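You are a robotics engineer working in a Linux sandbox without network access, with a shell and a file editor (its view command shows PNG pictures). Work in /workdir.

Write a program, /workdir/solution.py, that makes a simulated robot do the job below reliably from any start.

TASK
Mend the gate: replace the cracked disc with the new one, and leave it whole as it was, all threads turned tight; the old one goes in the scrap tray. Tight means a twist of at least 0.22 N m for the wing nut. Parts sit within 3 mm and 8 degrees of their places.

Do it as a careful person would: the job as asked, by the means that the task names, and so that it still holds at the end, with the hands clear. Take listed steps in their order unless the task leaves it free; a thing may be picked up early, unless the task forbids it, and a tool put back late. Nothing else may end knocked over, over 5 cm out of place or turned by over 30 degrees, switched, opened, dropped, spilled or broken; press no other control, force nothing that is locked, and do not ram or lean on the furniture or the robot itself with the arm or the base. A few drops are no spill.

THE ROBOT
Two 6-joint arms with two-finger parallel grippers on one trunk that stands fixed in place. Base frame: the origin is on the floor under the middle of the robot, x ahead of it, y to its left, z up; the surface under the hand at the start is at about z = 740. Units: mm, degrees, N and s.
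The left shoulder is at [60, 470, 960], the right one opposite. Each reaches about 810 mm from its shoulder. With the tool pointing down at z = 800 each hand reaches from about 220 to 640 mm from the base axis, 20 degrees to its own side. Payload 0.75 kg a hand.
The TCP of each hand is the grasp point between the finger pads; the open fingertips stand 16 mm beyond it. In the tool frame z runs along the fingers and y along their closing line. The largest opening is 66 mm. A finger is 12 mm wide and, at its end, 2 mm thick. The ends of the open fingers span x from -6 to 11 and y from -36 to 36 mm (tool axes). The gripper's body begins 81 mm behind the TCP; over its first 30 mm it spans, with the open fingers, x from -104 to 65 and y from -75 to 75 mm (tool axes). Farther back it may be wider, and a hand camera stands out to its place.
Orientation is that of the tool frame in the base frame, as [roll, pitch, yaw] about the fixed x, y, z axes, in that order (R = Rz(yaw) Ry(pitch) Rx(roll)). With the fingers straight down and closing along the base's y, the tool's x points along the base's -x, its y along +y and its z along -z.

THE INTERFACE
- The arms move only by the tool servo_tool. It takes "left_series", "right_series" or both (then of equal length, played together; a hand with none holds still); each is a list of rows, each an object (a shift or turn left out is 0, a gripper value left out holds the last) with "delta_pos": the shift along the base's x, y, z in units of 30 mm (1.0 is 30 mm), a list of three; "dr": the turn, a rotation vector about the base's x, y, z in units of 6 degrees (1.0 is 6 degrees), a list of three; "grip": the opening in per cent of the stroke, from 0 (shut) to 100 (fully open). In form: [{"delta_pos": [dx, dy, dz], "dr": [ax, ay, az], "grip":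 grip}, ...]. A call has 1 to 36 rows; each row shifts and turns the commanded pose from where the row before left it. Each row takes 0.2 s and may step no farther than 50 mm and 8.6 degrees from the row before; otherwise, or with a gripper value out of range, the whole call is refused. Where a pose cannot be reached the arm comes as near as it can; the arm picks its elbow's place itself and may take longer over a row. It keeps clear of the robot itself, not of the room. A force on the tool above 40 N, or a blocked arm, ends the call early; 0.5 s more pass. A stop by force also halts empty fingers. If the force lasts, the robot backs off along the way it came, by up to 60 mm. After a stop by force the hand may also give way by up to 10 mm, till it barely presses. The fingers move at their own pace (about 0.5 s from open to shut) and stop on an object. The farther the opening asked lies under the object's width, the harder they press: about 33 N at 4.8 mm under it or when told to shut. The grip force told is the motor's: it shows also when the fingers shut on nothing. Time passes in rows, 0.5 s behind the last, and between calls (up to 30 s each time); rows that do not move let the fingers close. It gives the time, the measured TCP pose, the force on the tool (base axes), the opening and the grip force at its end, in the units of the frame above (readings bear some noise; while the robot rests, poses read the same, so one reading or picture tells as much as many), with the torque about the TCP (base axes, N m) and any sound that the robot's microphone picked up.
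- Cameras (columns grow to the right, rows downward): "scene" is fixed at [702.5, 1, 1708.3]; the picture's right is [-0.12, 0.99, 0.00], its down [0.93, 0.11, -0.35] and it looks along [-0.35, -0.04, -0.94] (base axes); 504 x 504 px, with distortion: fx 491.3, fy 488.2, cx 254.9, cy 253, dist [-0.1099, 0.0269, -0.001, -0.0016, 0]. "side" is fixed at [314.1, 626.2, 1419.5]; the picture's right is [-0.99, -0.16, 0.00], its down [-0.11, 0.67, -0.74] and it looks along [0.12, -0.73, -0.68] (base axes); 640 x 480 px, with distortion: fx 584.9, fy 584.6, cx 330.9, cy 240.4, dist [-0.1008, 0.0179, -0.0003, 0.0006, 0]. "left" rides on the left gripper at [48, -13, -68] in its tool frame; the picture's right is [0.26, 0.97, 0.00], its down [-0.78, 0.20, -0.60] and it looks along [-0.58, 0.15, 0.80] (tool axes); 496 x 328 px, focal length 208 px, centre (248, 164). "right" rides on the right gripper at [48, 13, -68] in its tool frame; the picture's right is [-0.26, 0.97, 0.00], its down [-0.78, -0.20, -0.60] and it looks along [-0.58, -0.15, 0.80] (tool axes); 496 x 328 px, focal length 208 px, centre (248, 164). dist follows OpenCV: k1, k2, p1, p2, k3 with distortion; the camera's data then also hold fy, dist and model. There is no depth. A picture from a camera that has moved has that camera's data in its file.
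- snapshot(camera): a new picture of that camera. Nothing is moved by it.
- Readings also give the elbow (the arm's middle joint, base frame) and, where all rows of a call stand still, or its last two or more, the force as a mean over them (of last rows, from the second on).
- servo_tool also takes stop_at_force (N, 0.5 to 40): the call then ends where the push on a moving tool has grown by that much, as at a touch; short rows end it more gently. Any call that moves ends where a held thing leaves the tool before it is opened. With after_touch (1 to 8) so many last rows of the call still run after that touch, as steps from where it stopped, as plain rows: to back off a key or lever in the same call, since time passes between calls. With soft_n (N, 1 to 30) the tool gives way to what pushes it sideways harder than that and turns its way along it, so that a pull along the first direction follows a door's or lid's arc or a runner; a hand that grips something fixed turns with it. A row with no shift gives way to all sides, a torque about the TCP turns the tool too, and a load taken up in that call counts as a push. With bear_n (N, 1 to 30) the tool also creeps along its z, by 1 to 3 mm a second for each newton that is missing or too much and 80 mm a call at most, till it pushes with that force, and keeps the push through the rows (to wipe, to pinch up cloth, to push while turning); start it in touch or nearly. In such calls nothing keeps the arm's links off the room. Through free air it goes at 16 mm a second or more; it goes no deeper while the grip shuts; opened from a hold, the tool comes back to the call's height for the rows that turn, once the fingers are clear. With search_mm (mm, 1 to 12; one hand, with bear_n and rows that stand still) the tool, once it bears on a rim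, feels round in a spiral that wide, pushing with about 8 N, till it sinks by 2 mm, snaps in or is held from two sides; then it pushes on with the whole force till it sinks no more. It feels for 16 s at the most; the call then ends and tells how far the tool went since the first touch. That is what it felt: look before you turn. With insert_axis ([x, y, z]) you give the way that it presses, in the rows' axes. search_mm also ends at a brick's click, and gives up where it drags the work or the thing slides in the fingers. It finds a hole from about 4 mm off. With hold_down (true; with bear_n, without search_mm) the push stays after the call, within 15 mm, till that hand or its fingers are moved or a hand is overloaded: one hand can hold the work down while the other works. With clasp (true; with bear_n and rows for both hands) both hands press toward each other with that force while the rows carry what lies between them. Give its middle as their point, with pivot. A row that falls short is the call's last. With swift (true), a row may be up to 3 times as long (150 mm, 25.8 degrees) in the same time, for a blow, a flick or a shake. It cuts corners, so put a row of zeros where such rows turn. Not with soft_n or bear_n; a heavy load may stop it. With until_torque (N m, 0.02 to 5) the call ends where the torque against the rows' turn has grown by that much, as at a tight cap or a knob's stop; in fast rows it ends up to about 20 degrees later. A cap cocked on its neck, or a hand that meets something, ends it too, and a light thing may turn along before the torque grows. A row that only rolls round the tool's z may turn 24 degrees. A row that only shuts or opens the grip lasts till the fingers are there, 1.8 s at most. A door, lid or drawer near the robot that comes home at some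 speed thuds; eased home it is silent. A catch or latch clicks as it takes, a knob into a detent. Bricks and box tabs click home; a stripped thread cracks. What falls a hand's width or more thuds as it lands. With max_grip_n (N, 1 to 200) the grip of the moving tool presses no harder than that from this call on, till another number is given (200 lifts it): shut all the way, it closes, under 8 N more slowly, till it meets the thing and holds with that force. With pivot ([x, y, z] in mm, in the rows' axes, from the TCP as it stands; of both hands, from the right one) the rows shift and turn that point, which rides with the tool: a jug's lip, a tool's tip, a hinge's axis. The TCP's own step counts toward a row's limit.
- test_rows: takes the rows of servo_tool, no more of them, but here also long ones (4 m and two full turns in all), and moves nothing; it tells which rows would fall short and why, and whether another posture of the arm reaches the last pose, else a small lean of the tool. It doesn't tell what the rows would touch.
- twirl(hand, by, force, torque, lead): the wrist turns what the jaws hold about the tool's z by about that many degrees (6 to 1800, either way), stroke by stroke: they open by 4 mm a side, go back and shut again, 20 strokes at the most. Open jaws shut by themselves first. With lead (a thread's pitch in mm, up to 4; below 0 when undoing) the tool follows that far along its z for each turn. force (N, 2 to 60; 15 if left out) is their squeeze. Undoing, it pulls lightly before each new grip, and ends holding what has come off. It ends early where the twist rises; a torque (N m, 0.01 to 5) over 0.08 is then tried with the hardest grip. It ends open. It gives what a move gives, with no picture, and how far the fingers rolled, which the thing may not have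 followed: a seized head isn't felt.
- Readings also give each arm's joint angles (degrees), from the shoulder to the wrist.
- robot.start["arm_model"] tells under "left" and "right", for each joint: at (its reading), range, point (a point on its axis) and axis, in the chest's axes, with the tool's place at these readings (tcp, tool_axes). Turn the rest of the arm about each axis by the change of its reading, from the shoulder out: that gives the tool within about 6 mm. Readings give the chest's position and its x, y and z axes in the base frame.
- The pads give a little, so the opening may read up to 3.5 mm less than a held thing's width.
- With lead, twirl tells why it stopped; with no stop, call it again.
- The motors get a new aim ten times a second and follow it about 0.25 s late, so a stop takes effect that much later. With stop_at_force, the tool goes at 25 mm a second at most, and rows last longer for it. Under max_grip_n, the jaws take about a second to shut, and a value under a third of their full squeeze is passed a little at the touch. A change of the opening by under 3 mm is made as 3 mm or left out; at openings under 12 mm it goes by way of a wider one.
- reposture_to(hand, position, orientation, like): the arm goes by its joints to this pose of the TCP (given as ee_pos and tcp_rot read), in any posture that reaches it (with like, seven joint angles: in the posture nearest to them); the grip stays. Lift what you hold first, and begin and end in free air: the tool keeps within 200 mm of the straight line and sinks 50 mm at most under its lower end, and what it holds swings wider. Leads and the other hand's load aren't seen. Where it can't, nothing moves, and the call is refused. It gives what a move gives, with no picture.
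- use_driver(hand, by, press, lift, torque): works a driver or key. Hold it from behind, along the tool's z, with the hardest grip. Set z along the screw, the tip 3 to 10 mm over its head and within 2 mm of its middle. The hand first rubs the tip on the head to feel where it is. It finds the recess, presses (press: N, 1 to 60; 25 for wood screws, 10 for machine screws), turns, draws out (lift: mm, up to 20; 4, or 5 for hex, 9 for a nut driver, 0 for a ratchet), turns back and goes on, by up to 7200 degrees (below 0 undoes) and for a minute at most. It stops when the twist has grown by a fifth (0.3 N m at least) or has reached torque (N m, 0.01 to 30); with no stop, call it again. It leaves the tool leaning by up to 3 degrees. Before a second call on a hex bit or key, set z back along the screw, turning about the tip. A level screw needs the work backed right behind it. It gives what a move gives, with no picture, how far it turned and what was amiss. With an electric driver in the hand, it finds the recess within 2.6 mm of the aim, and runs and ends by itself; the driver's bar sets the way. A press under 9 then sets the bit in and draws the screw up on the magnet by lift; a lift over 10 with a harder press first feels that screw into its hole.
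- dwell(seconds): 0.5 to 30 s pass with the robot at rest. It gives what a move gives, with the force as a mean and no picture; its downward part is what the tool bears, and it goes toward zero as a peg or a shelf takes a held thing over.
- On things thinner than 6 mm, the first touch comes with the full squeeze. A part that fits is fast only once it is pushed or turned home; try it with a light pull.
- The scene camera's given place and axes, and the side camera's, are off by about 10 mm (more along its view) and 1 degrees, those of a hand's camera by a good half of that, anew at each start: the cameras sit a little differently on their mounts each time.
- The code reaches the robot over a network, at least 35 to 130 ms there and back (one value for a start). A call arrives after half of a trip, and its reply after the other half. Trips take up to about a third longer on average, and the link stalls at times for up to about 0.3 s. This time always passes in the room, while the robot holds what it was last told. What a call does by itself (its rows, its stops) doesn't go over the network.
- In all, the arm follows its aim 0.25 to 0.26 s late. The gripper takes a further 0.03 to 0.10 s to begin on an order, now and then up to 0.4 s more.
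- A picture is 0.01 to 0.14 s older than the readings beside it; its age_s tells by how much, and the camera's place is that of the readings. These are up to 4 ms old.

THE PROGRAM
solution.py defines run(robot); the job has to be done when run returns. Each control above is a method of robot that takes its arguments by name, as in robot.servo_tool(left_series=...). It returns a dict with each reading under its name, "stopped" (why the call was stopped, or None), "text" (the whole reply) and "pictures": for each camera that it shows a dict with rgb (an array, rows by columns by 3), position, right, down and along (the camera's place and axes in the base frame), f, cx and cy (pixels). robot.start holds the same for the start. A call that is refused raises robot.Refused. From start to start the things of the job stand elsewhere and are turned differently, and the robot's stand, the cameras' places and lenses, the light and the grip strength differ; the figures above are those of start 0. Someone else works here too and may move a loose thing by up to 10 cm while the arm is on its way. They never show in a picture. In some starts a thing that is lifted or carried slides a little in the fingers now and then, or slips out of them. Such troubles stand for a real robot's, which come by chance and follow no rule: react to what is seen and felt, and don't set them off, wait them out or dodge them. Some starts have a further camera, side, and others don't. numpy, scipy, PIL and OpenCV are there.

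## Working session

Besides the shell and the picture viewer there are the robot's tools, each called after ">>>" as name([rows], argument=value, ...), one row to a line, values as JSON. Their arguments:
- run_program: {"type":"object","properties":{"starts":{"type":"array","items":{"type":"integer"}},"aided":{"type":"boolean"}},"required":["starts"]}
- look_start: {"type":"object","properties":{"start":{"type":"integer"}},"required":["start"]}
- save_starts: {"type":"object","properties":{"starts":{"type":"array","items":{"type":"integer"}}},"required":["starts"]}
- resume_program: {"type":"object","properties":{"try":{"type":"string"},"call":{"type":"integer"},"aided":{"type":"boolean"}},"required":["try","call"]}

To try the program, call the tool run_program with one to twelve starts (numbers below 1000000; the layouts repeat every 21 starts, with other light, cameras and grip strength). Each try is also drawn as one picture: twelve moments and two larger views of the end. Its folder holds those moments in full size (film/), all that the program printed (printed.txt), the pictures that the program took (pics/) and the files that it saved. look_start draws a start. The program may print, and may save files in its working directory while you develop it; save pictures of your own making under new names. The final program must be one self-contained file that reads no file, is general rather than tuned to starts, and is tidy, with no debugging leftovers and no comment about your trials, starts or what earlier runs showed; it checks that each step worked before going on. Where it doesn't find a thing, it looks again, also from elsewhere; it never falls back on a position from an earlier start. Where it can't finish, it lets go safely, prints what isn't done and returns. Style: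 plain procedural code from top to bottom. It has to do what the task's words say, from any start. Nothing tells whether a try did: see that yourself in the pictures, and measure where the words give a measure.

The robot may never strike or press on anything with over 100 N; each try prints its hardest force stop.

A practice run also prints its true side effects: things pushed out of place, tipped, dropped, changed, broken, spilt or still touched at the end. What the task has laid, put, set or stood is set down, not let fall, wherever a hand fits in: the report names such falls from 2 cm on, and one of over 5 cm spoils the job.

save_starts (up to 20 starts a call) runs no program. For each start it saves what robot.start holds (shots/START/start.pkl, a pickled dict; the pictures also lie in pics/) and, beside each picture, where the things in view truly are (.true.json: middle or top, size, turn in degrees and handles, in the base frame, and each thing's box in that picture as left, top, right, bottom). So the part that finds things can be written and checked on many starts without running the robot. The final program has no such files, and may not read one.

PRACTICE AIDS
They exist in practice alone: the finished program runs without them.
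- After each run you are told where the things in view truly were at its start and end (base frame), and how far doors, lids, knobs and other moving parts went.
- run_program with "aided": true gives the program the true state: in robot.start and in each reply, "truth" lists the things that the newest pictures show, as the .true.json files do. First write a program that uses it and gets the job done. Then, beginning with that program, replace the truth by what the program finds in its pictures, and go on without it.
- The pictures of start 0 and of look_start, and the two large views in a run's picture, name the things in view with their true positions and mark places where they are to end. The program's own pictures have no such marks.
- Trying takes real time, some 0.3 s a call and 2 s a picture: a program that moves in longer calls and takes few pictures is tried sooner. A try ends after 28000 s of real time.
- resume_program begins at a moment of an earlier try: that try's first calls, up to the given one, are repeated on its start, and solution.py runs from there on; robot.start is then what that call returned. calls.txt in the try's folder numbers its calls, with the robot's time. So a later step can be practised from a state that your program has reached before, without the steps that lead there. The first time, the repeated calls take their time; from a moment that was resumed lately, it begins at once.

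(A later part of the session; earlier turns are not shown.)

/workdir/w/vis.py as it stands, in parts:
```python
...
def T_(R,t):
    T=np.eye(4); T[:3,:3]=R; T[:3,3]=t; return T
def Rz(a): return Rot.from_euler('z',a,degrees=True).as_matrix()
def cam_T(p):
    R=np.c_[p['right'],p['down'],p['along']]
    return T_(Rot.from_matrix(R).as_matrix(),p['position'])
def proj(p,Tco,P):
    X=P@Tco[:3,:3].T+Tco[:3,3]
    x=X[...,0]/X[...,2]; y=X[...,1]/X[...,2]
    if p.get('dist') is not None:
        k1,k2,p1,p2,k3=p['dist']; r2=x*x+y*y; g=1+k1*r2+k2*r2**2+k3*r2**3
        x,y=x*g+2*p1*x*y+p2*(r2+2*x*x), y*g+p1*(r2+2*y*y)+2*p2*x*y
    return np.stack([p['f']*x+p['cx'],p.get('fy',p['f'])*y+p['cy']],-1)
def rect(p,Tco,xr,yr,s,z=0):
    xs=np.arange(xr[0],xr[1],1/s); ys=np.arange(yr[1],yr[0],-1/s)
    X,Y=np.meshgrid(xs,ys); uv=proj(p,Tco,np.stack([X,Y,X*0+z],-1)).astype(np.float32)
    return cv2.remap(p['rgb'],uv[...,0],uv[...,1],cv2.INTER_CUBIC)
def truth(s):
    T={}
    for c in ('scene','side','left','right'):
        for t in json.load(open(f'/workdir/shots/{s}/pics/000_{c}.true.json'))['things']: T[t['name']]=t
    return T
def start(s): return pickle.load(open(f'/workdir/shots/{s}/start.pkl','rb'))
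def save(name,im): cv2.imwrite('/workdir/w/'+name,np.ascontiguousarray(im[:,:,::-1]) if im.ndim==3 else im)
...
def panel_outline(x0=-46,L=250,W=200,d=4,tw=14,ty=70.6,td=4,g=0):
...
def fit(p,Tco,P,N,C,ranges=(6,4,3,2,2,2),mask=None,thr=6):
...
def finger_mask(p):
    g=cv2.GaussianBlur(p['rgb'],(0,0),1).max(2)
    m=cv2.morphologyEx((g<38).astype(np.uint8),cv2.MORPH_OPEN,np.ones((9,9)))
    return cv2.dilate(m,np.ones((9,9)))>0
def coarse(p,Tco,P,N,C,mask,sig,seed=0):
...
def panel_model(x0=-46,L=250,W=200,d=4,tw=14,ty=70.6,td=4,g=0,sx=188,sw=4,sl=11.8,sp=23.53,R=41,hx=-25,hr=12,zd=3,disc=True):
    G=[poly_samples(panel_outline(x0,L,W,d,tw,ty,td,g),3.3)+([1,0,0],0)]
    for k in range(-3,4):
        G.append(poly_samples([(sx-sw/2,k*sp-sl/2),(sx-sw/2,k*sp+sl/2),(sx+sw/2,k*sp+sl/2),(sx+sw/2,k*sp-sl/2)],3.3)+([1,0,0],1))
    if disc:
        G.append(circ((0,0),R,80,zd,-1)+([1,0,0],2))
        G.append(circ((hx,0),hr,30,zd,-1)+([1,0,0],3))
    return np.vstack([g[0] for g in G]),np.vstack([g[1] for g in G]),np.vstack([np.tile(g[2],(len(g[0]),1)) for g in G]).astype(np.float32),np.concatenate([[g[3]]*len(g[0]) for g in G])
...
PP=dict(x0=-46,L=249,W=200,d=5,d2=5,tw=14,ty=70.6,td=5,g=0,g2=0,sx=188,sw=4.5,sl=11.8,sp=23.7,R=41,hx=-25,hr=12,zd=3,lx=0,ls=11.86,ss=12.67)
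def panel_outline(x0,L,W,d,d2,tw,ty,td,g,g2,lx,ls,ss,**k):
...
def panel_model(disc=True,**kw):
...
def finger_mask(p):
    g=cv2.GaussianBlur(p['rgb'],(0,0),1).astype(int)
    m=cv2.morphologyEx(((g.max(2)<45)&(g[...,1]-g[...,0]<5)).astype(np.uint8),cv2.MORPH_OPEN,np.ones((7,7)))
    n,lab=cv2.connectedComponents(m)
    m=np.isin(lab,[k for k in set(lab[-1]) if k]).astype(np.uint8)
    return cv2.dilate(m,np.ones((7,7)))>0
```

View /workdir/w/m2.png

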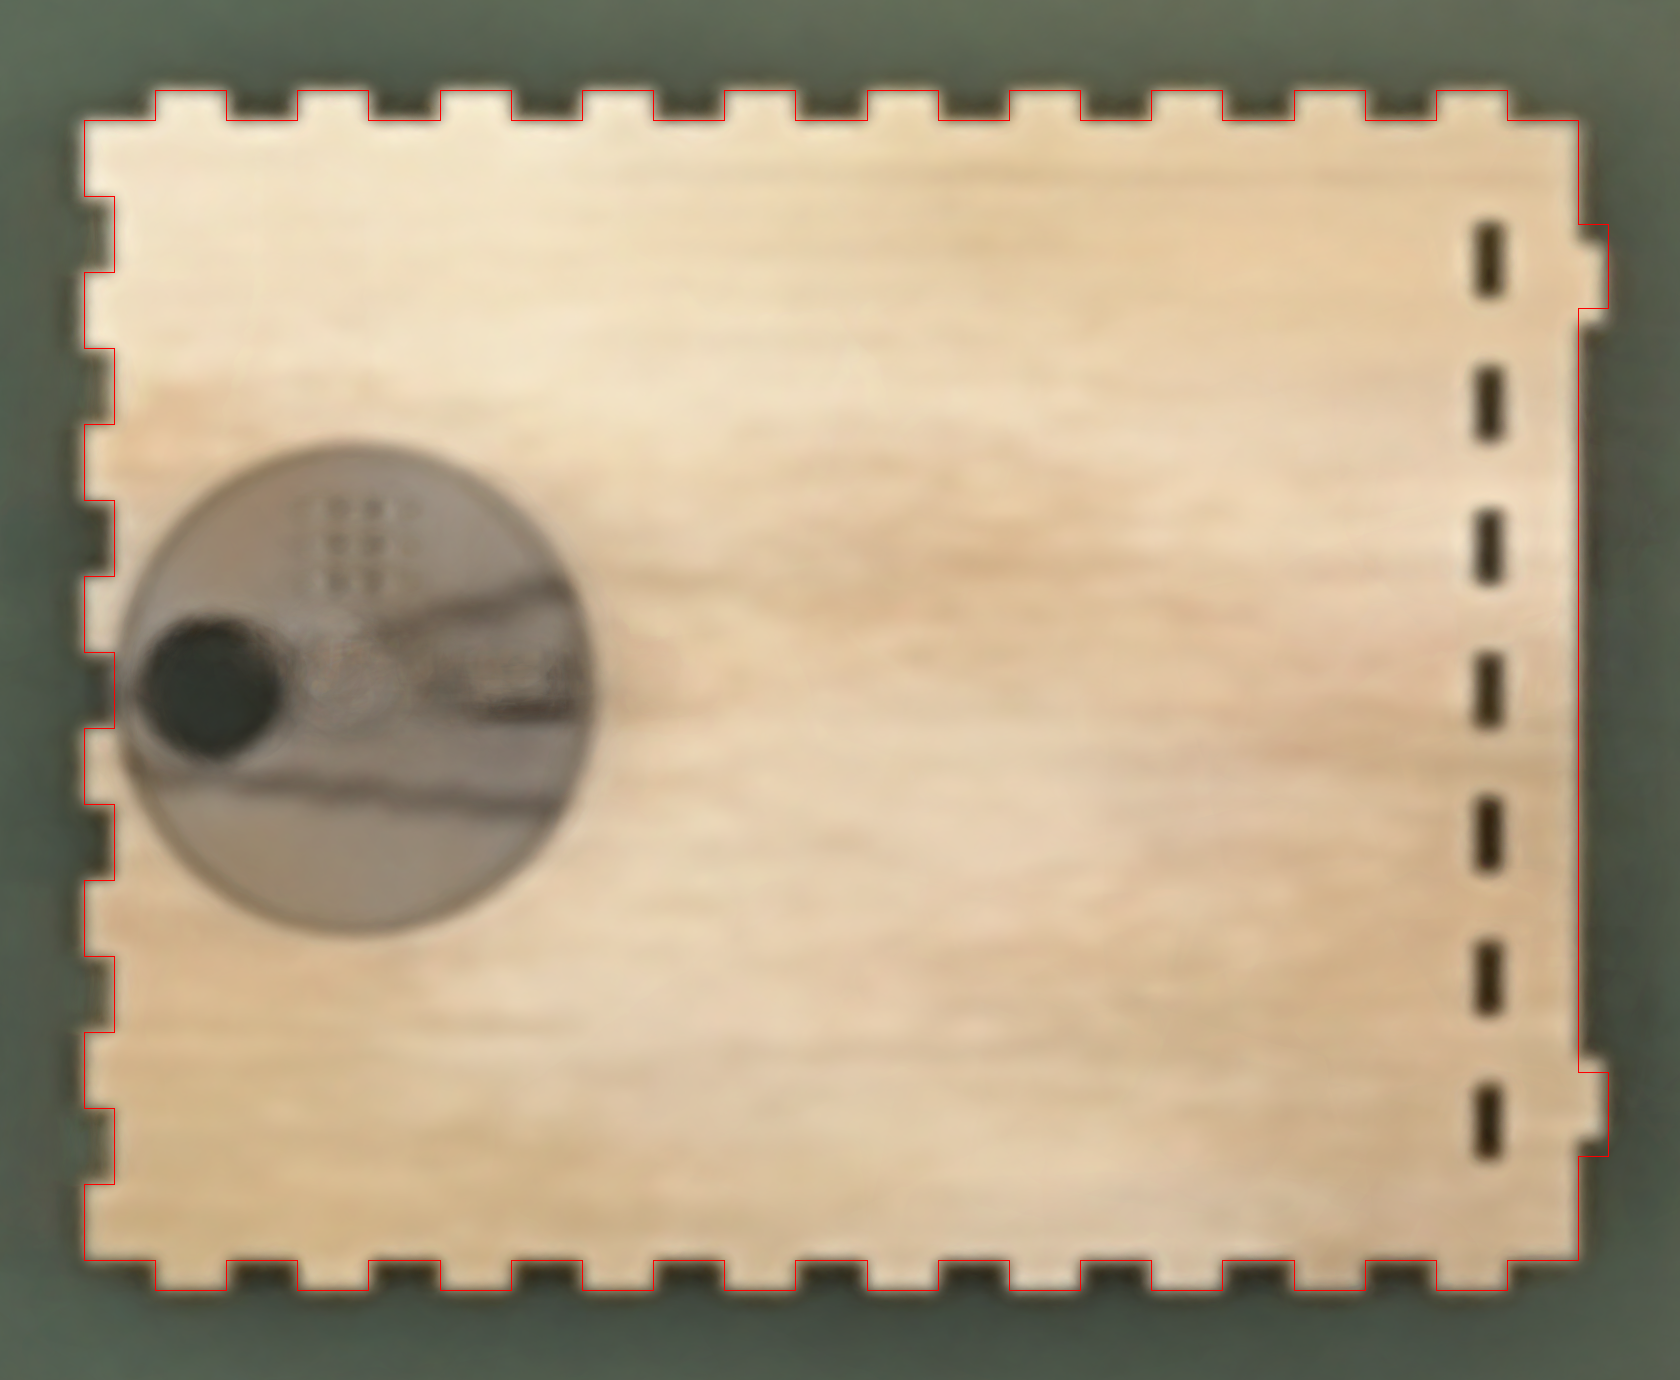

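```bash
cd /workdir; cat > w/a5.py <<'E'
import sys; sys.path.insert(0,'/workdir/w'); from vis import *
import vis
views=[(p,T,None) for p,T in pickle.load(open('w/res4.pkl','rb'))]
views+=[(p,T,finger_mask(p)) for p,T,_ in pickle.load(open('w/res3.pkl','rb'))]
PP['ty']=68.3
P,N,C,G=panel_model()
for s in range(40):
  for c in ('left','right'):
    d=start(s); t=truth(s)['cracked disc']; p=d['pictures'][c]
    Two=T_(Rz(t['yaw']),t['centre'][:2]+[757]); T0=np.linalg.inv(cam_T(p))@Two; m=finger_mask(p)
    T=coarse(p,T0,P[::3],N[::3],C[::3],m,np.array([.04]*3+[6]*3))
    T,f=fit(p,T,P,N,C,mask=m,ranges=(4,3,2,2,2,2))
    Twc=Two@np.linalg.inv(T)
    good=f['inl'].sum()>200 and f['inl'].sum()>.75*f['ok'].sum()
    print(s,c,good,f['inl'].sum(),f['ok'].sum(),'%.2f %.2f'%(f['bias'],np.median(abs(f['r'][f['ok']]))),Twc[:3,3]-p['position'],Rot.from_matrix(Twc[:3,:3]@cam_T(p)[:3,:3].T).as_rotvec(degrees=True))
    if good: views.append((p,T,m))
pickle.dump(views,open('w/views.pkl','wb'))
E
time python3 w/a5.py
cat > w/a6.py <<'E'
import sys; sys.path.insert(0,'/workdir/w'); from vis import *
views=pickle.load(open('w/views.pkl','rb'))
PP['ty']=68.3
keys=[k for k in PP if k not in('W','zd')]
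def model(T,**kw):
    P,N,C,G=panel_model(**kw)
    cam=np.linalg.inv(T)[:3,3]
    near=(G==2)&(((cam-P)*N).sum(1)<0)
    P[near,2]=0
    return P,N,C,G
for it in range(4):
    H=np.zeros((len(keys),)*2); g=np.zeros(len(keys)); rr=[]
    for i,(p,T,m) in enumerate(views):
        P,N,C,G=model(T)
        T,f=fit(p,T,P,N,C,mask=m,ranges=(2,2)); views[i]=(p,T,m)
        uv=proj(p,T,P)
        A=np.stack([((proj(p,T,model(T,**{k:PP[k]+.01})[0])-uv)*f['n']).sum(1)/.01 for k in keys],1)
        w=f['w']*(1 if m is not None else .3); J=f['J']
        S=np.linalg.solve(J.T@(J*w[:,None]),J.T@(A*w[:,None])); A=A-J@S
        H+=A.T@(A*w[:,None]); g+=A.T@(w*f['r']); rr.append(np.median(abs(f['r'][f['ok']])))
    dx=np.linalg.solve(H+np.eye(len(keys)),g)
    for k,d in zip(keys,dx): PP[k]=round(PP[k]+d,3)
    print(np.mean(rr),{k:float(v) for k,v in PP.items()})
E
time python3 w/a6.py
```

```text
0 left True 231 283 0.05 0.24 [  0.79 -13.27  -7.73] [ 2.43 -3.9  -1.27]
0 right True 298 362 -0.08 0.25 [ -7.2    5.89 -10.87] [-1.07 -2.95  2.65]
1 left True 236 278 0.05 0.24 [ -9.96 -12.32   5.46] [-2.26 -0.27  3.87]
1 right False 190 197 0.12 0.12 [-11.6    7.32   7.61] [ 2.37 -0.87  5.  ]
2 left False 188 220 0.02 0.15 [-1.91 -7.17 10.81] [ 2.62  2.2  -0.84]
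2 right False 179 187 0.13 0.13 [ 1.76  5.18 -4.54] [-0.17  1.13 -2.54]
3 left False 163 188 0.17 0.20 [ 6.67 -7.53  0.29] [2.52 2.35 1.02]
3 right True 307 357 0.07 0.21 [ -2.57   2.35 -15.28] [-1.23 -2.26 -1.79]
4 left True 299 349 0.11 0.22 [ 2.29 -2.18 -7.52] [ 3.08 -0.08 -3.44]
4 right True 222 255 0.18 0.19 [ 0.2  19.56 -0.33] [ 1.94 -1.33 -5.19]
5 left True 272 319 0.18 0.22 [-0.8   2.55  7.58] [ 0.92  3.25 -1.05]
5 right True 317 372 -0.01 0.20 [-13.44  -0.89   1.23] [ 1.55  2.3  -1.86]
6 left True 300 366 0.22 0.23 [-3.   -9.21 -7.76] [ 1.88 -1.42  0.25]
6 right True 285 358 0.13 0.26 [-9.51 16.17 -0.7 ] [-1.46 -0.75 -3.86]
7 left True 236 278 0.14 0.20 [ -3.16 -14.85  -4.46] [ 3.16 -3.67 -3.09]
7 right True 261 317 -0.16 0.25 [  3.67   4.35 -16.7 ] [-0.52 -2.7  -2.05]
8 left True 252 286 0.00 0.27 [  3.38  -3.22 -10.94] [ 3.15 -1.86 -0.56]
8 right True 291 326 0.17 0.20 [-10.32   8.16   8.68] [1.79 1.63 2.29]
9 left False 198 232 0.13 0.19 [-8.19 -6.07 -0.32] [ 1.07 -0.17 -4.44]
9 right False 97 102 0.00 0.13 [ 3.37 10.74 -5.66] [-4.1  -2.44 -0.34]
10 left False 156 195 0.24 0.15 [-4.1  -6.9   1.91] [-0.87 -0.25  0.64]
10 right True 276 361 0.03 0.30 [-6.61  8.23 -8.56] [-0.53 -0.94  0.53]
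11 left True 206 245 0.11 0.21 [ 1.14 -5.4  -4.96] [ 3.28 -2.29  0.91]
11 right False 134 137 0.16 0.12 [-8.08 16.7   1.61] [ 0.08 -1.06 -1.01]
12 left True 311 360 0.06 0.21 [ 1.39 -7.71 -9.57] [ 0.93 -0.28  0.39]
12 right True 293 317 -0.06 0.19 [-10.92  14.57  -2.94] [ 3.55 -0.3   0.49]
13 left False 166 198 -0.01 0.25 [  1.29 -13.31   3.87] [ 1.7  -0.9  -0.16]
13 right True 305 362 0.12 0.21 [ -4.01  10.3  -19.65] [ 0.83 -0.26 -1.22]
14 left True 256 293 0.16 0.18 [-3.56 -5.57 -4.55] [ 3.87 -3.76  0.31]
14 right True 230 265 0.12 0.17 [-1.04 14.2  -5.24] [-1.2  -2.71  0.38]
15 left True 284 328 0.11 0.21 [-2.7  -5.94 -6.47] [-2.85  1.6   3.88]
15 right True 235 303 0.29 0.21 [0.25 6.72 1.58] [ 0.96  1.7  -0.12]
16 left False 189 213 0.32 0.20 [ -4.88  -9.38 -13.06] [ 1.52 -5.1  -1.71]
16 right True 315 363 0.06 0.19 [-12.11  10.55  -5.45] [-1.1   0.25  0.95]
17 left True 295 329 0.05 0.19 [8.95 1.73 2.41] [1.32 4.29 0.71]
17 right True 296 327 -0.03 0.14 [-5.14 -9.37 -4.59] [2.32 3.28 1.75]
18 left False 178 210 -0.06 0.19 [  1.6  -12.7   -7.18] [ 3.19 -2.66  0.74]
18 right True 282 365 -0.03 0.24 [-8.87  2.23 -7.39] [-2.01 -0.77  4.78]
19 left False 149 176 0.03 0.18 [19.4   0.12  0.02] [ 5.45  0.67 -1.12]
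19 right True 297 356 -0.02 0.19 [ -2.37  -2.3  -10.23] [5.21 1.5  3.91]
20 left False 191 225 0.09 0.27 [-9.66 -9.76  3.86] [ 1.41 -2.81 -0.27]
20 right False 122 133 0.28 0.13 [ 4.57 13.47 -7.94] [-2.88 -3.98  5.33]
21 left False 140 168 -0.10 0.21 [10.33 -7.78  6.32] [ 3.31  0.35 -1.55]
21 right True 300 363 -0.03 0.22 [ -5.74   5.77 -17.45] [-1.38 -2.75  2.78]
22 left False 138 162 0.13 0.18 [ 6.79 -8.66 -1.65] [-2.21  0.18  3.61]
22 right False 199 218 0.20 0.14 [-1.31  0.4  -6.05] [ 1.19 -0.33  4.67]
23 left True 236 270 0.06 0.22 [-0.34 -6.4  10.31] [ 2.19  1.12 -0.61]
23 right True 268 300 0.10 0.20 [-10.33   9.42  -1.46] [ 0.36 -0.09 -2.32]
24 left False 129 164 -0.20 0.20 [ 0.67 -4.91 17.52] [2.94 3.13 1.51]
24 right False 296 411 0.15 0.30 [-19.37   6.75 -10.  ] [-1.26 -2.99 -1.25]
25 left True 265 302 0.15 0.18 [ 4.24  1.05 -3.4 ] [ 3.4  -0.59 -4.1 ]
25 right True 278 336 0.01 0.27 [ -4.8   12.78 -10.15] [ 1.15 -0.98 -5.5 ]
26 left True 247 291 0.31 0.22 [ 2.32 -5.82 19.57] [ 1.21  3.4  -0.81]
26 right True 309 367 -0.00 0.25 [-7.86  3.16 -5.35] [ 2.07  2.52 -2.23]
27 left True 314 372 0.13 0.21 [ -3.51 -13.08 -10.02] [ 1.68 -1.89  0.21]
27 right True 206 225 0.17 0.14 [-8.14 13.19 11.53] [-1.53  1.01 -3.48]
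28 left True 275 334 0.14 0.23 [-14.41 -18.25   2.08] [ 2.61 -3.93 -3.51]
28 right True 289 378 0.01 0.32 [-14.16   7.89  -2.35] [ 0.15 -2.96 -1.33]
29 left True 207 240 0.46 0.22 [ 5.66  0.09 -3.76] [ 2.86 -0.57 -1.46]
29 right False 175 185 0.05 0.12 [ 6.35  5.29 -2.05] [2.24 1.71 2.25]
30 left False 142 169 0.47 0.21 [ 1.12 -7.13 -6.74] [-0.34 -0.31 -4.31]
30 right False 185 204 0.02 0.19 [-0.44 15.3  -6.51] [-4.28 -2.89 -0.87]
31 left True 340 374 0.04 0.20 [-1.87 -4.03 -7.58] [-0.3  -0.93  0.08]
31 right False 178 182 0.13 0.13 [-2.54  8.36 -4.06] [-2.1  -0.25  0.09]
32 left False 167 193 -0.08 0.18 [ 5.12 -6.25  6.37] [ 2.79 -0.07 -0.17]
32 right True 243 264 0.03 0.15 [-8.62 16.49 -3.66] [ 0.97 -2.49 -0.15]
33 left True 208 249 0.09 0.20 [  5.73 -13.5    7.12] [0.43 0.76 0.81]
33 right True 318 360 0.02 0.22 [-20.38  16.87   1.24] [ 3.4  -0.25  0.26]
34 left True 248 289 0.06 0.21 [-1.58 -9.91 -1.27] [ 1.47 -2.36 -0.69]
34 right True 276 311 -0.02 0.15 [ -0.77   0.47 -11.83] [ 1.76 -0.77 -0.63]
35 left True 291 353 0.11 0.26 [ -6.65 -15.64  -9.45] [ 3.98 -4.64  0.01]
35 right True 254 304 0.14 0.22 [-4.6  10.56  0.08] [-2.28 -1.    0.51]
36 left True 279 318 0.11 0.20 [ -6.   -10.59   6.43] [-2.99  1.69  3.76]
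36 right True 257 329 0.17 0.26 [-1.74  5.11 -9.15] [ 1.56  1.38 -0.14]
37 left True 209 244 0.25 0.17 [-14.32 -16.27  -4.4 ] [ 1.7  -4.99 -1.37]
37 right True 287 318 0.02 0.17 [-4.72 -2.72 -3.64] [-0.72  0.1   0.87]
38 left True 271 329 0.19 0.22 [ 7.29  7.83 -0.01] [1.22 3.87 1.21]
38 right True 272 334 -0.00 0.25 [ 4.5  -6.59 -8.13] [ 2.93  2.9  -0.01]
39 left False 189 212 -0.03 0.14 [  1.71 -15.12   8.06] [ 2.93 -2.93  1.59]
39 right True 289 321 0.02 0.15 [-8.76 -0.52 -8.67] [-1.   -1.17  5.06]
0.19090329363049263 {'x0': -46.173, 'L': 251.185, 'W': 200.0, 'd': 4.949, 'd2': 4.935, 'tw': 13.097, 'ty': 67.585, 'td': 4.307, 'g': 0.335, 'g2': 0.254, 'sx': 189.718, 'sw': 4.018, 'sl': 11.251, 'sp': 23.722, 'R': 40.657, 'hx': -24.463, 'hr': 11.757, 'zd': 3.0, 'lx': -0.014, 'ls': 11.926, 'ss': 12.622}
0.14962975999264508 {'x0': -46.271, 'L': 252.219, 'W': 200.0, 'd': 4.94, 'd2': 4.893, 'tw': 12.675, 'ty': 67.218, 'td': 4.099, 'g': 0.539, 'g2': 0.415, 'sx': 190.485, 'sw': 3.666, 'sl': 10.868, 'sp': 23.721, 'R': 40.42, 'hx': -24.212, 'hr': 11.607, 'zd': 3.0, 'lx': -0.032, 'ls': 11.954, 'ss': 12.591}
0.1417448303227794 {'x0': -46.293, 'L': 252.87, 'W': 200.0, 'd': 4.932, 'd2': 4.873, 'tw': 11.985, 'ty': 66.847, 'td': 4.06, 'g': 0.565, 'g2': 0.435, 'sx': 191.091, 'sw': 3.67, 'sl': 10.97, 'sp': 23.752, 'R': 40.409, 'hx': -24.094, 'hr': 11.632, 'zd': 3.0, 'lx': -0.038, 'ls': 11.983, 'ss': 12.588}
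0.13489134757641827 {'x0': -46.253, 'L': 253.51, 'W': 200.0, 'd': 4.919, 'd2': 4.899, 'tw': 10.986, 'ty': 66.45, 'td': 4.109, 'g': 0.447, 'g2': 0.327, 'sx': 191.875, 'sw': 4.002, 'sl': 11.552, 'sp': 23.838, 'R': 40.614, 'hx': -24.047, 'hr': 11.821, 'zd': 3.0, 'lx': -0.027, 'ls': 12.026, 'ss': 12.61}
real	0m10.181s
user	0m9.407s
sys	0m1.034s

real	0m29.289s
user	0m29.155s
sys	0m0.324s
```

```bash
cd /workdir; sed -i "s/^PP\['ty'\]=68.3/PP.update({'x0': -46.2, 'L': 254, 'W': 200.0, 'd': 5, 'd2': 5, 'tw': 12, 'ty': 68, 'td': 4.109, 'g': 0.1, 'g2': 0.1, 'sx': 192.5, 'sw': 4.6, 'sl': 12, 'sp': 23.838, 'R': 41, 'hx': -24.047, 'hr': 12, 'zd': 3.0, 'lx': 0, 'ls': 12.08, 'ss': 12.65})/; s/range(4)/range(8)/; s/ranges=(2,2)/ranges=(3,2,2)/" w/a6.py; cat >> w/a6.py <<'E'
acc=[rect(p,T,(-60,220),(-115,115),6) for p,T,m in views if m is not None]
ms=[cv2.remap((~m).astype(np.uint8),*[x for x in np.moveaxis(proj(p,T,np.stack([*np.meshgrid(np.arange(-60,220,1/6),np.arange(115,-115,-1/6)),np.zeros((1380,1680))],-1)).astype(np.float32),-1,0)],cv2.INTER_NEAREST) for p,T,m in views if m is not None]
im=(sum(a.astype(np.float32)*m[...,None] for a,m in zip(acc,ms))/np.maximum(1,sum(m.astype(np.float32) for m in ms))[...,None]).astype(np.uint8)
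V=np.array(panel_outline(**PP)); cv2.polylines(im,[np.round(np.c_[(V[:,0]+60)*6,(115-V[:,1])*6]).astype(np.int32)],True,(255,0,0))
save('m.png',im); pickle.dump(views,open('w/views2.pkl','wb'))
E
python3 w/a6.py
```

```text
0.11609221520988357 {'x0': -46.203, 'L': 253.981, 'W': 200.0, 'd': 4.94, 'd2': 4.959, 'tw': 12.303, 'ty': 67.84, 'td': 4.11, 'g': 0.232, 'g2': 0.164, 'sx': 192.489, 'sw': 4.42, 'sl': 12.055, 'sp': 23.887, 'R': 40.894, 'hx': -24.024, 'hr': 11.996, 'zd': 3.0, 'lx': -0.019, 'ls': 12.067, 'ss': 12.637}
0.11085815476568221 {'x0': -46.196, 'L': 253.998, 'W': 200.0, 'd': 4.919, 'd2': 4.942, 'tw': 12.535, 'ty': 67.756, 'td': 4.122, 'g': 0.265, 'g2': 0.175, 'sx': 192.539, 'sw': 4.389, 'sl': 12.147, 'sp': 23.915, 'R': 40.876, 'hx': -24.01, 'hr': 12.023, 'zd': 3.0, 'lx': -0.024, 'ls': 12.065, 'ss': 12.635}
0.11058162811757455 {'x0': -46.164, 'L': 254.174, 'W': 200.0, 'd': 4.907, 'd2': 4.957, 'tw': 12.875, 'ty': 67.867, 'td': 4.165, 'g': 0.203, 'g2': 0.115, 'sx': 192.827, 'sw': 4.568, 'sl': 12.436, 'sp': 23.955, 'R': 40.986, 'hx': -24.006, 'hr': 12.134, 'zd': 3.0, 'lx': -0.015, 'ls': 12.081, 'ss': 12.648}
0.11202457443019152 {'x0': -46.146, 'L': 254.237, 'W': 200.0, 'd': 4.906, 'd2': 4.962, 'tw': 13.018, 'ty': 67.903, 'td': 4.174, 'g': 0.171, 'g2': 0.086, 'sx': 192.943, 'sw': 4.659, 'sl': 12.563, 'sp': 23.975, 'R': 41.037, 'hx': -24.0, 'hr': 12.189, 'zd': 3.0, 'lx': -0.01, 'ls': 12.087, 'ss': 12.653}
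0.11436863007608762 {'x0': -46.135, 'L': 254.26, 'W': 200.0, 'd': 4.906, 'd2': 4.965, 'tw': 13.069, 'ty': 67.922, 'td': 4.182, 'g': 0.155, 'g2': 0.072, 'sx': 192.992, 'sw': 4.705, 'sl': 12.621, 'sp': 23.982, 'R': 41.058, 'hx': -23.993, 'hr': 12.214, 'zd': 3.0, 'lx': -0.011, 'ls': 12.089, 'ss': 12.655}
0.11531232023733687 {'x0': -46.129, 'L': 254.267, 'W': 200.0, 'd': 4.905, 'd2': 4.969, 'tw': 13.082, 'ty': 67.93, 'td': 4.184, 'g': 0.147, 'g2': 0.064, 'sx': 193.014, 'sw': 4.73, 'sl': 12.653, 'sp': 23.985, 'R': 41.07, 'hx': -23.989, 'hr': 12.229, 'zd': 3.0, 'lx': -0.012, 'ls': 12.09, 'ss': 12.656}
0.11613398951674994 {'x0': -46.125, 'L': 254.268, 'W': 200.0, 'd': 4.905, 'd2': 4.967, 'tw': 13.096, 'ty': 67.936, 'td': 4.182, 'g': 0.142, 'g2': 0.06, 'sx': 193.023, 'sw': 4.745, 'sl': 12.668, 'sp': 23.987, 'R': 41.076, 'hx': -23.99, 'hr': 12.235, 'zd': 3.0, 'lx': -0.01, 'ls': 12.091, 'ss': 12.657}
0.11716415160639775 {'x0': -46.124, 'L': 254.273, 'W': 200.0, 'd': 4.905, 'd2': 4.967, 'tw': 13.106, 'ty': 67.94, 'td': 4.18, 'g': 0.14, 'g2': 0.057, 'sx': 193.031, 'sw': 4.753, 'sl': 12.676, 'sp': 23.989, 'R': 41.08, 'hx': -23.989, 'hr': 12.24, 'zd': 3.0, 'lx': -0.01, 'ls': 12.091, 'ss': 12.658}
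```

View /workdir/w/m.png

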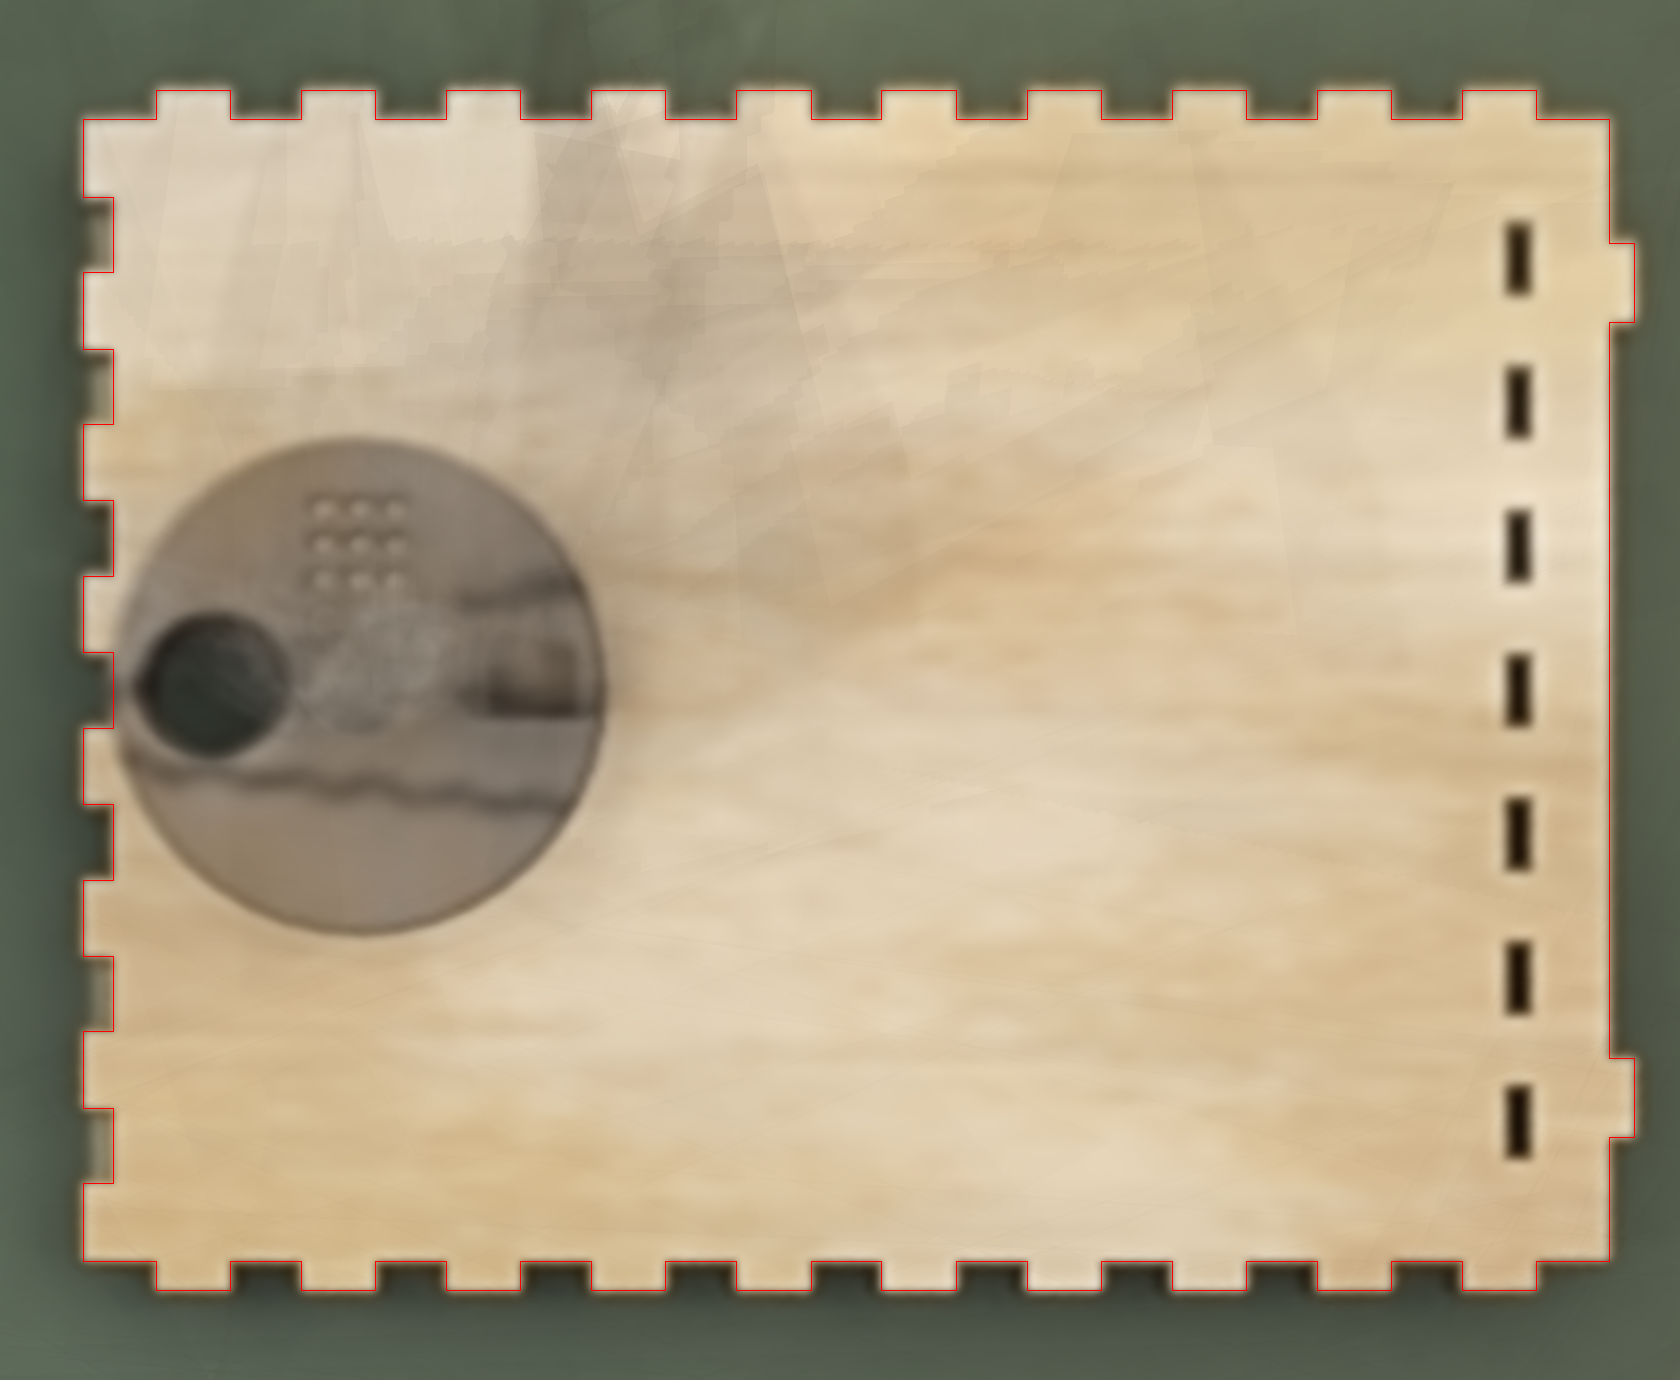

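```bash
cd /workdir; python3 - <<'E'
import re
s=open('w/vis.py').read()
s=re.sub(r"PP=dict\(.*\)","PP=dict(x0=-46,L=254,W=200,d=5,d2=5,tw=13,ty=68,td=4,g=0.1,g2=0.05,sx=193,sw=4.8,sl=12.6,sp=24,R=41,hx=-24,hr=12.1,zd=3,lx=0,ls=254/21,ss=190/15)",s)
open('w/vis.py','w').write(s)
E
cat > solution.py <<'E'
import numpy as np, pickle, time
from scipy.spatial.transform import Rotation as Rot
LOG=[]
def pose(r,h):
    return np.array(r[h+'_ee_pos'],float), Rot.from_euler('xyz',r[h+'_tcp_rot'],degrees=True)
def run(robot):
    st=robot.start
    T={t['name']:t for t in st['truth']}
    n=np.array(T['wing nut']['centre']); pc=np.array(T['nuc end panel']['centre'])
    cmd={h:pose(st,h) for h in ('left','right')}
    def rec(tag,h,r):
        LOG.append((tag,h,cmd[h],r))
        if tag!='snap':
            p,R=pose(r,h)
            print(tag,h, r.get('time_s'), np.round(p-cmd[h][0],1), np.round((R*cmd[h][1].inv()).as_rotvec(degrees=True),1), r.get(h+'_wrist_force'), r.get(h+'_ft_torque'), r.get(h+'_finger_gap'), r.get('stopped'))
        return r
    def go(h,p,R,grip=None,n=None,still=0,tag='go'):
        cp,cR=cmd[h]
        d=np.array(p)-cp; w=(R*cR.inv()).as_rotvec(degrees=True)
        n=n or int(max(1,np.ceil(np.linalg.norm(d)/25),np.ceil(np.linalg.norm(w)/8)))
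        rows=[{'delta_pos':(d/30/n).tolist(),'dr':(w/6/n).tolist()} for i in range(n)]+[{}]*still
        if grip is not None: rows[0]['grip']=grip
        r=robot.servo_tool(**{h+'_series':rows})
        cmd[h]=np.array(p,float),R
        return rec(tag,h,r)
    def snap(h): return rec('snap',h,robot.snapshot(camera=h))
    def down(yaw): return Rot.from_euler('xyz',[180,0,180+yaw],degrees=True)
    for h,sg in (('left',1),('right',-1)):
        o='right' if h=='left' else 'left'
        go(o,[330,-sg*330,950],down(0))
        sh=np.array([60,470*sg]); v=pc[:2]-sh; dist=np.linalg.norm(v); v/=dist
        xy=sh+v*min(dist-25,560)
        yaw=np.degrees(np.arctan2(v[1],v[0]))
        go(h,[*xy,860],down(yaw)); go(h,[*xy,825],down(yaw))
        for g in (100,80,60,45,30,20,0,100):
            go(h,*cmd[h],grip=g,still=2); snap(h)
        if h=='left':
            rs=np.random.default_rng(0)
            for k in range(4):
                tg=np.array([*xy,830])+rs.normal(size=3)*[8,8,5]
                r=go(h,tg,down(yaw),tag='new')
                for i in range(7):
                    p,R=pose(r,h); print('     err',np.round(tg-p,1))
                    r=go(h,cmd[h][0]+(tg-p),Rot.from_rotvec((down(yaw)*R.inv()).as_rotvec()*.7)*cmd[h][1],tag='fix')
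            for i in range(3): go(h,*cmd[h],tag='still',still=5)
        go(h,[*xy,900],down(yaw))
    pickle.dump(LOG,open('log.pkl','wb'))
E
```

```text
(no output)
```

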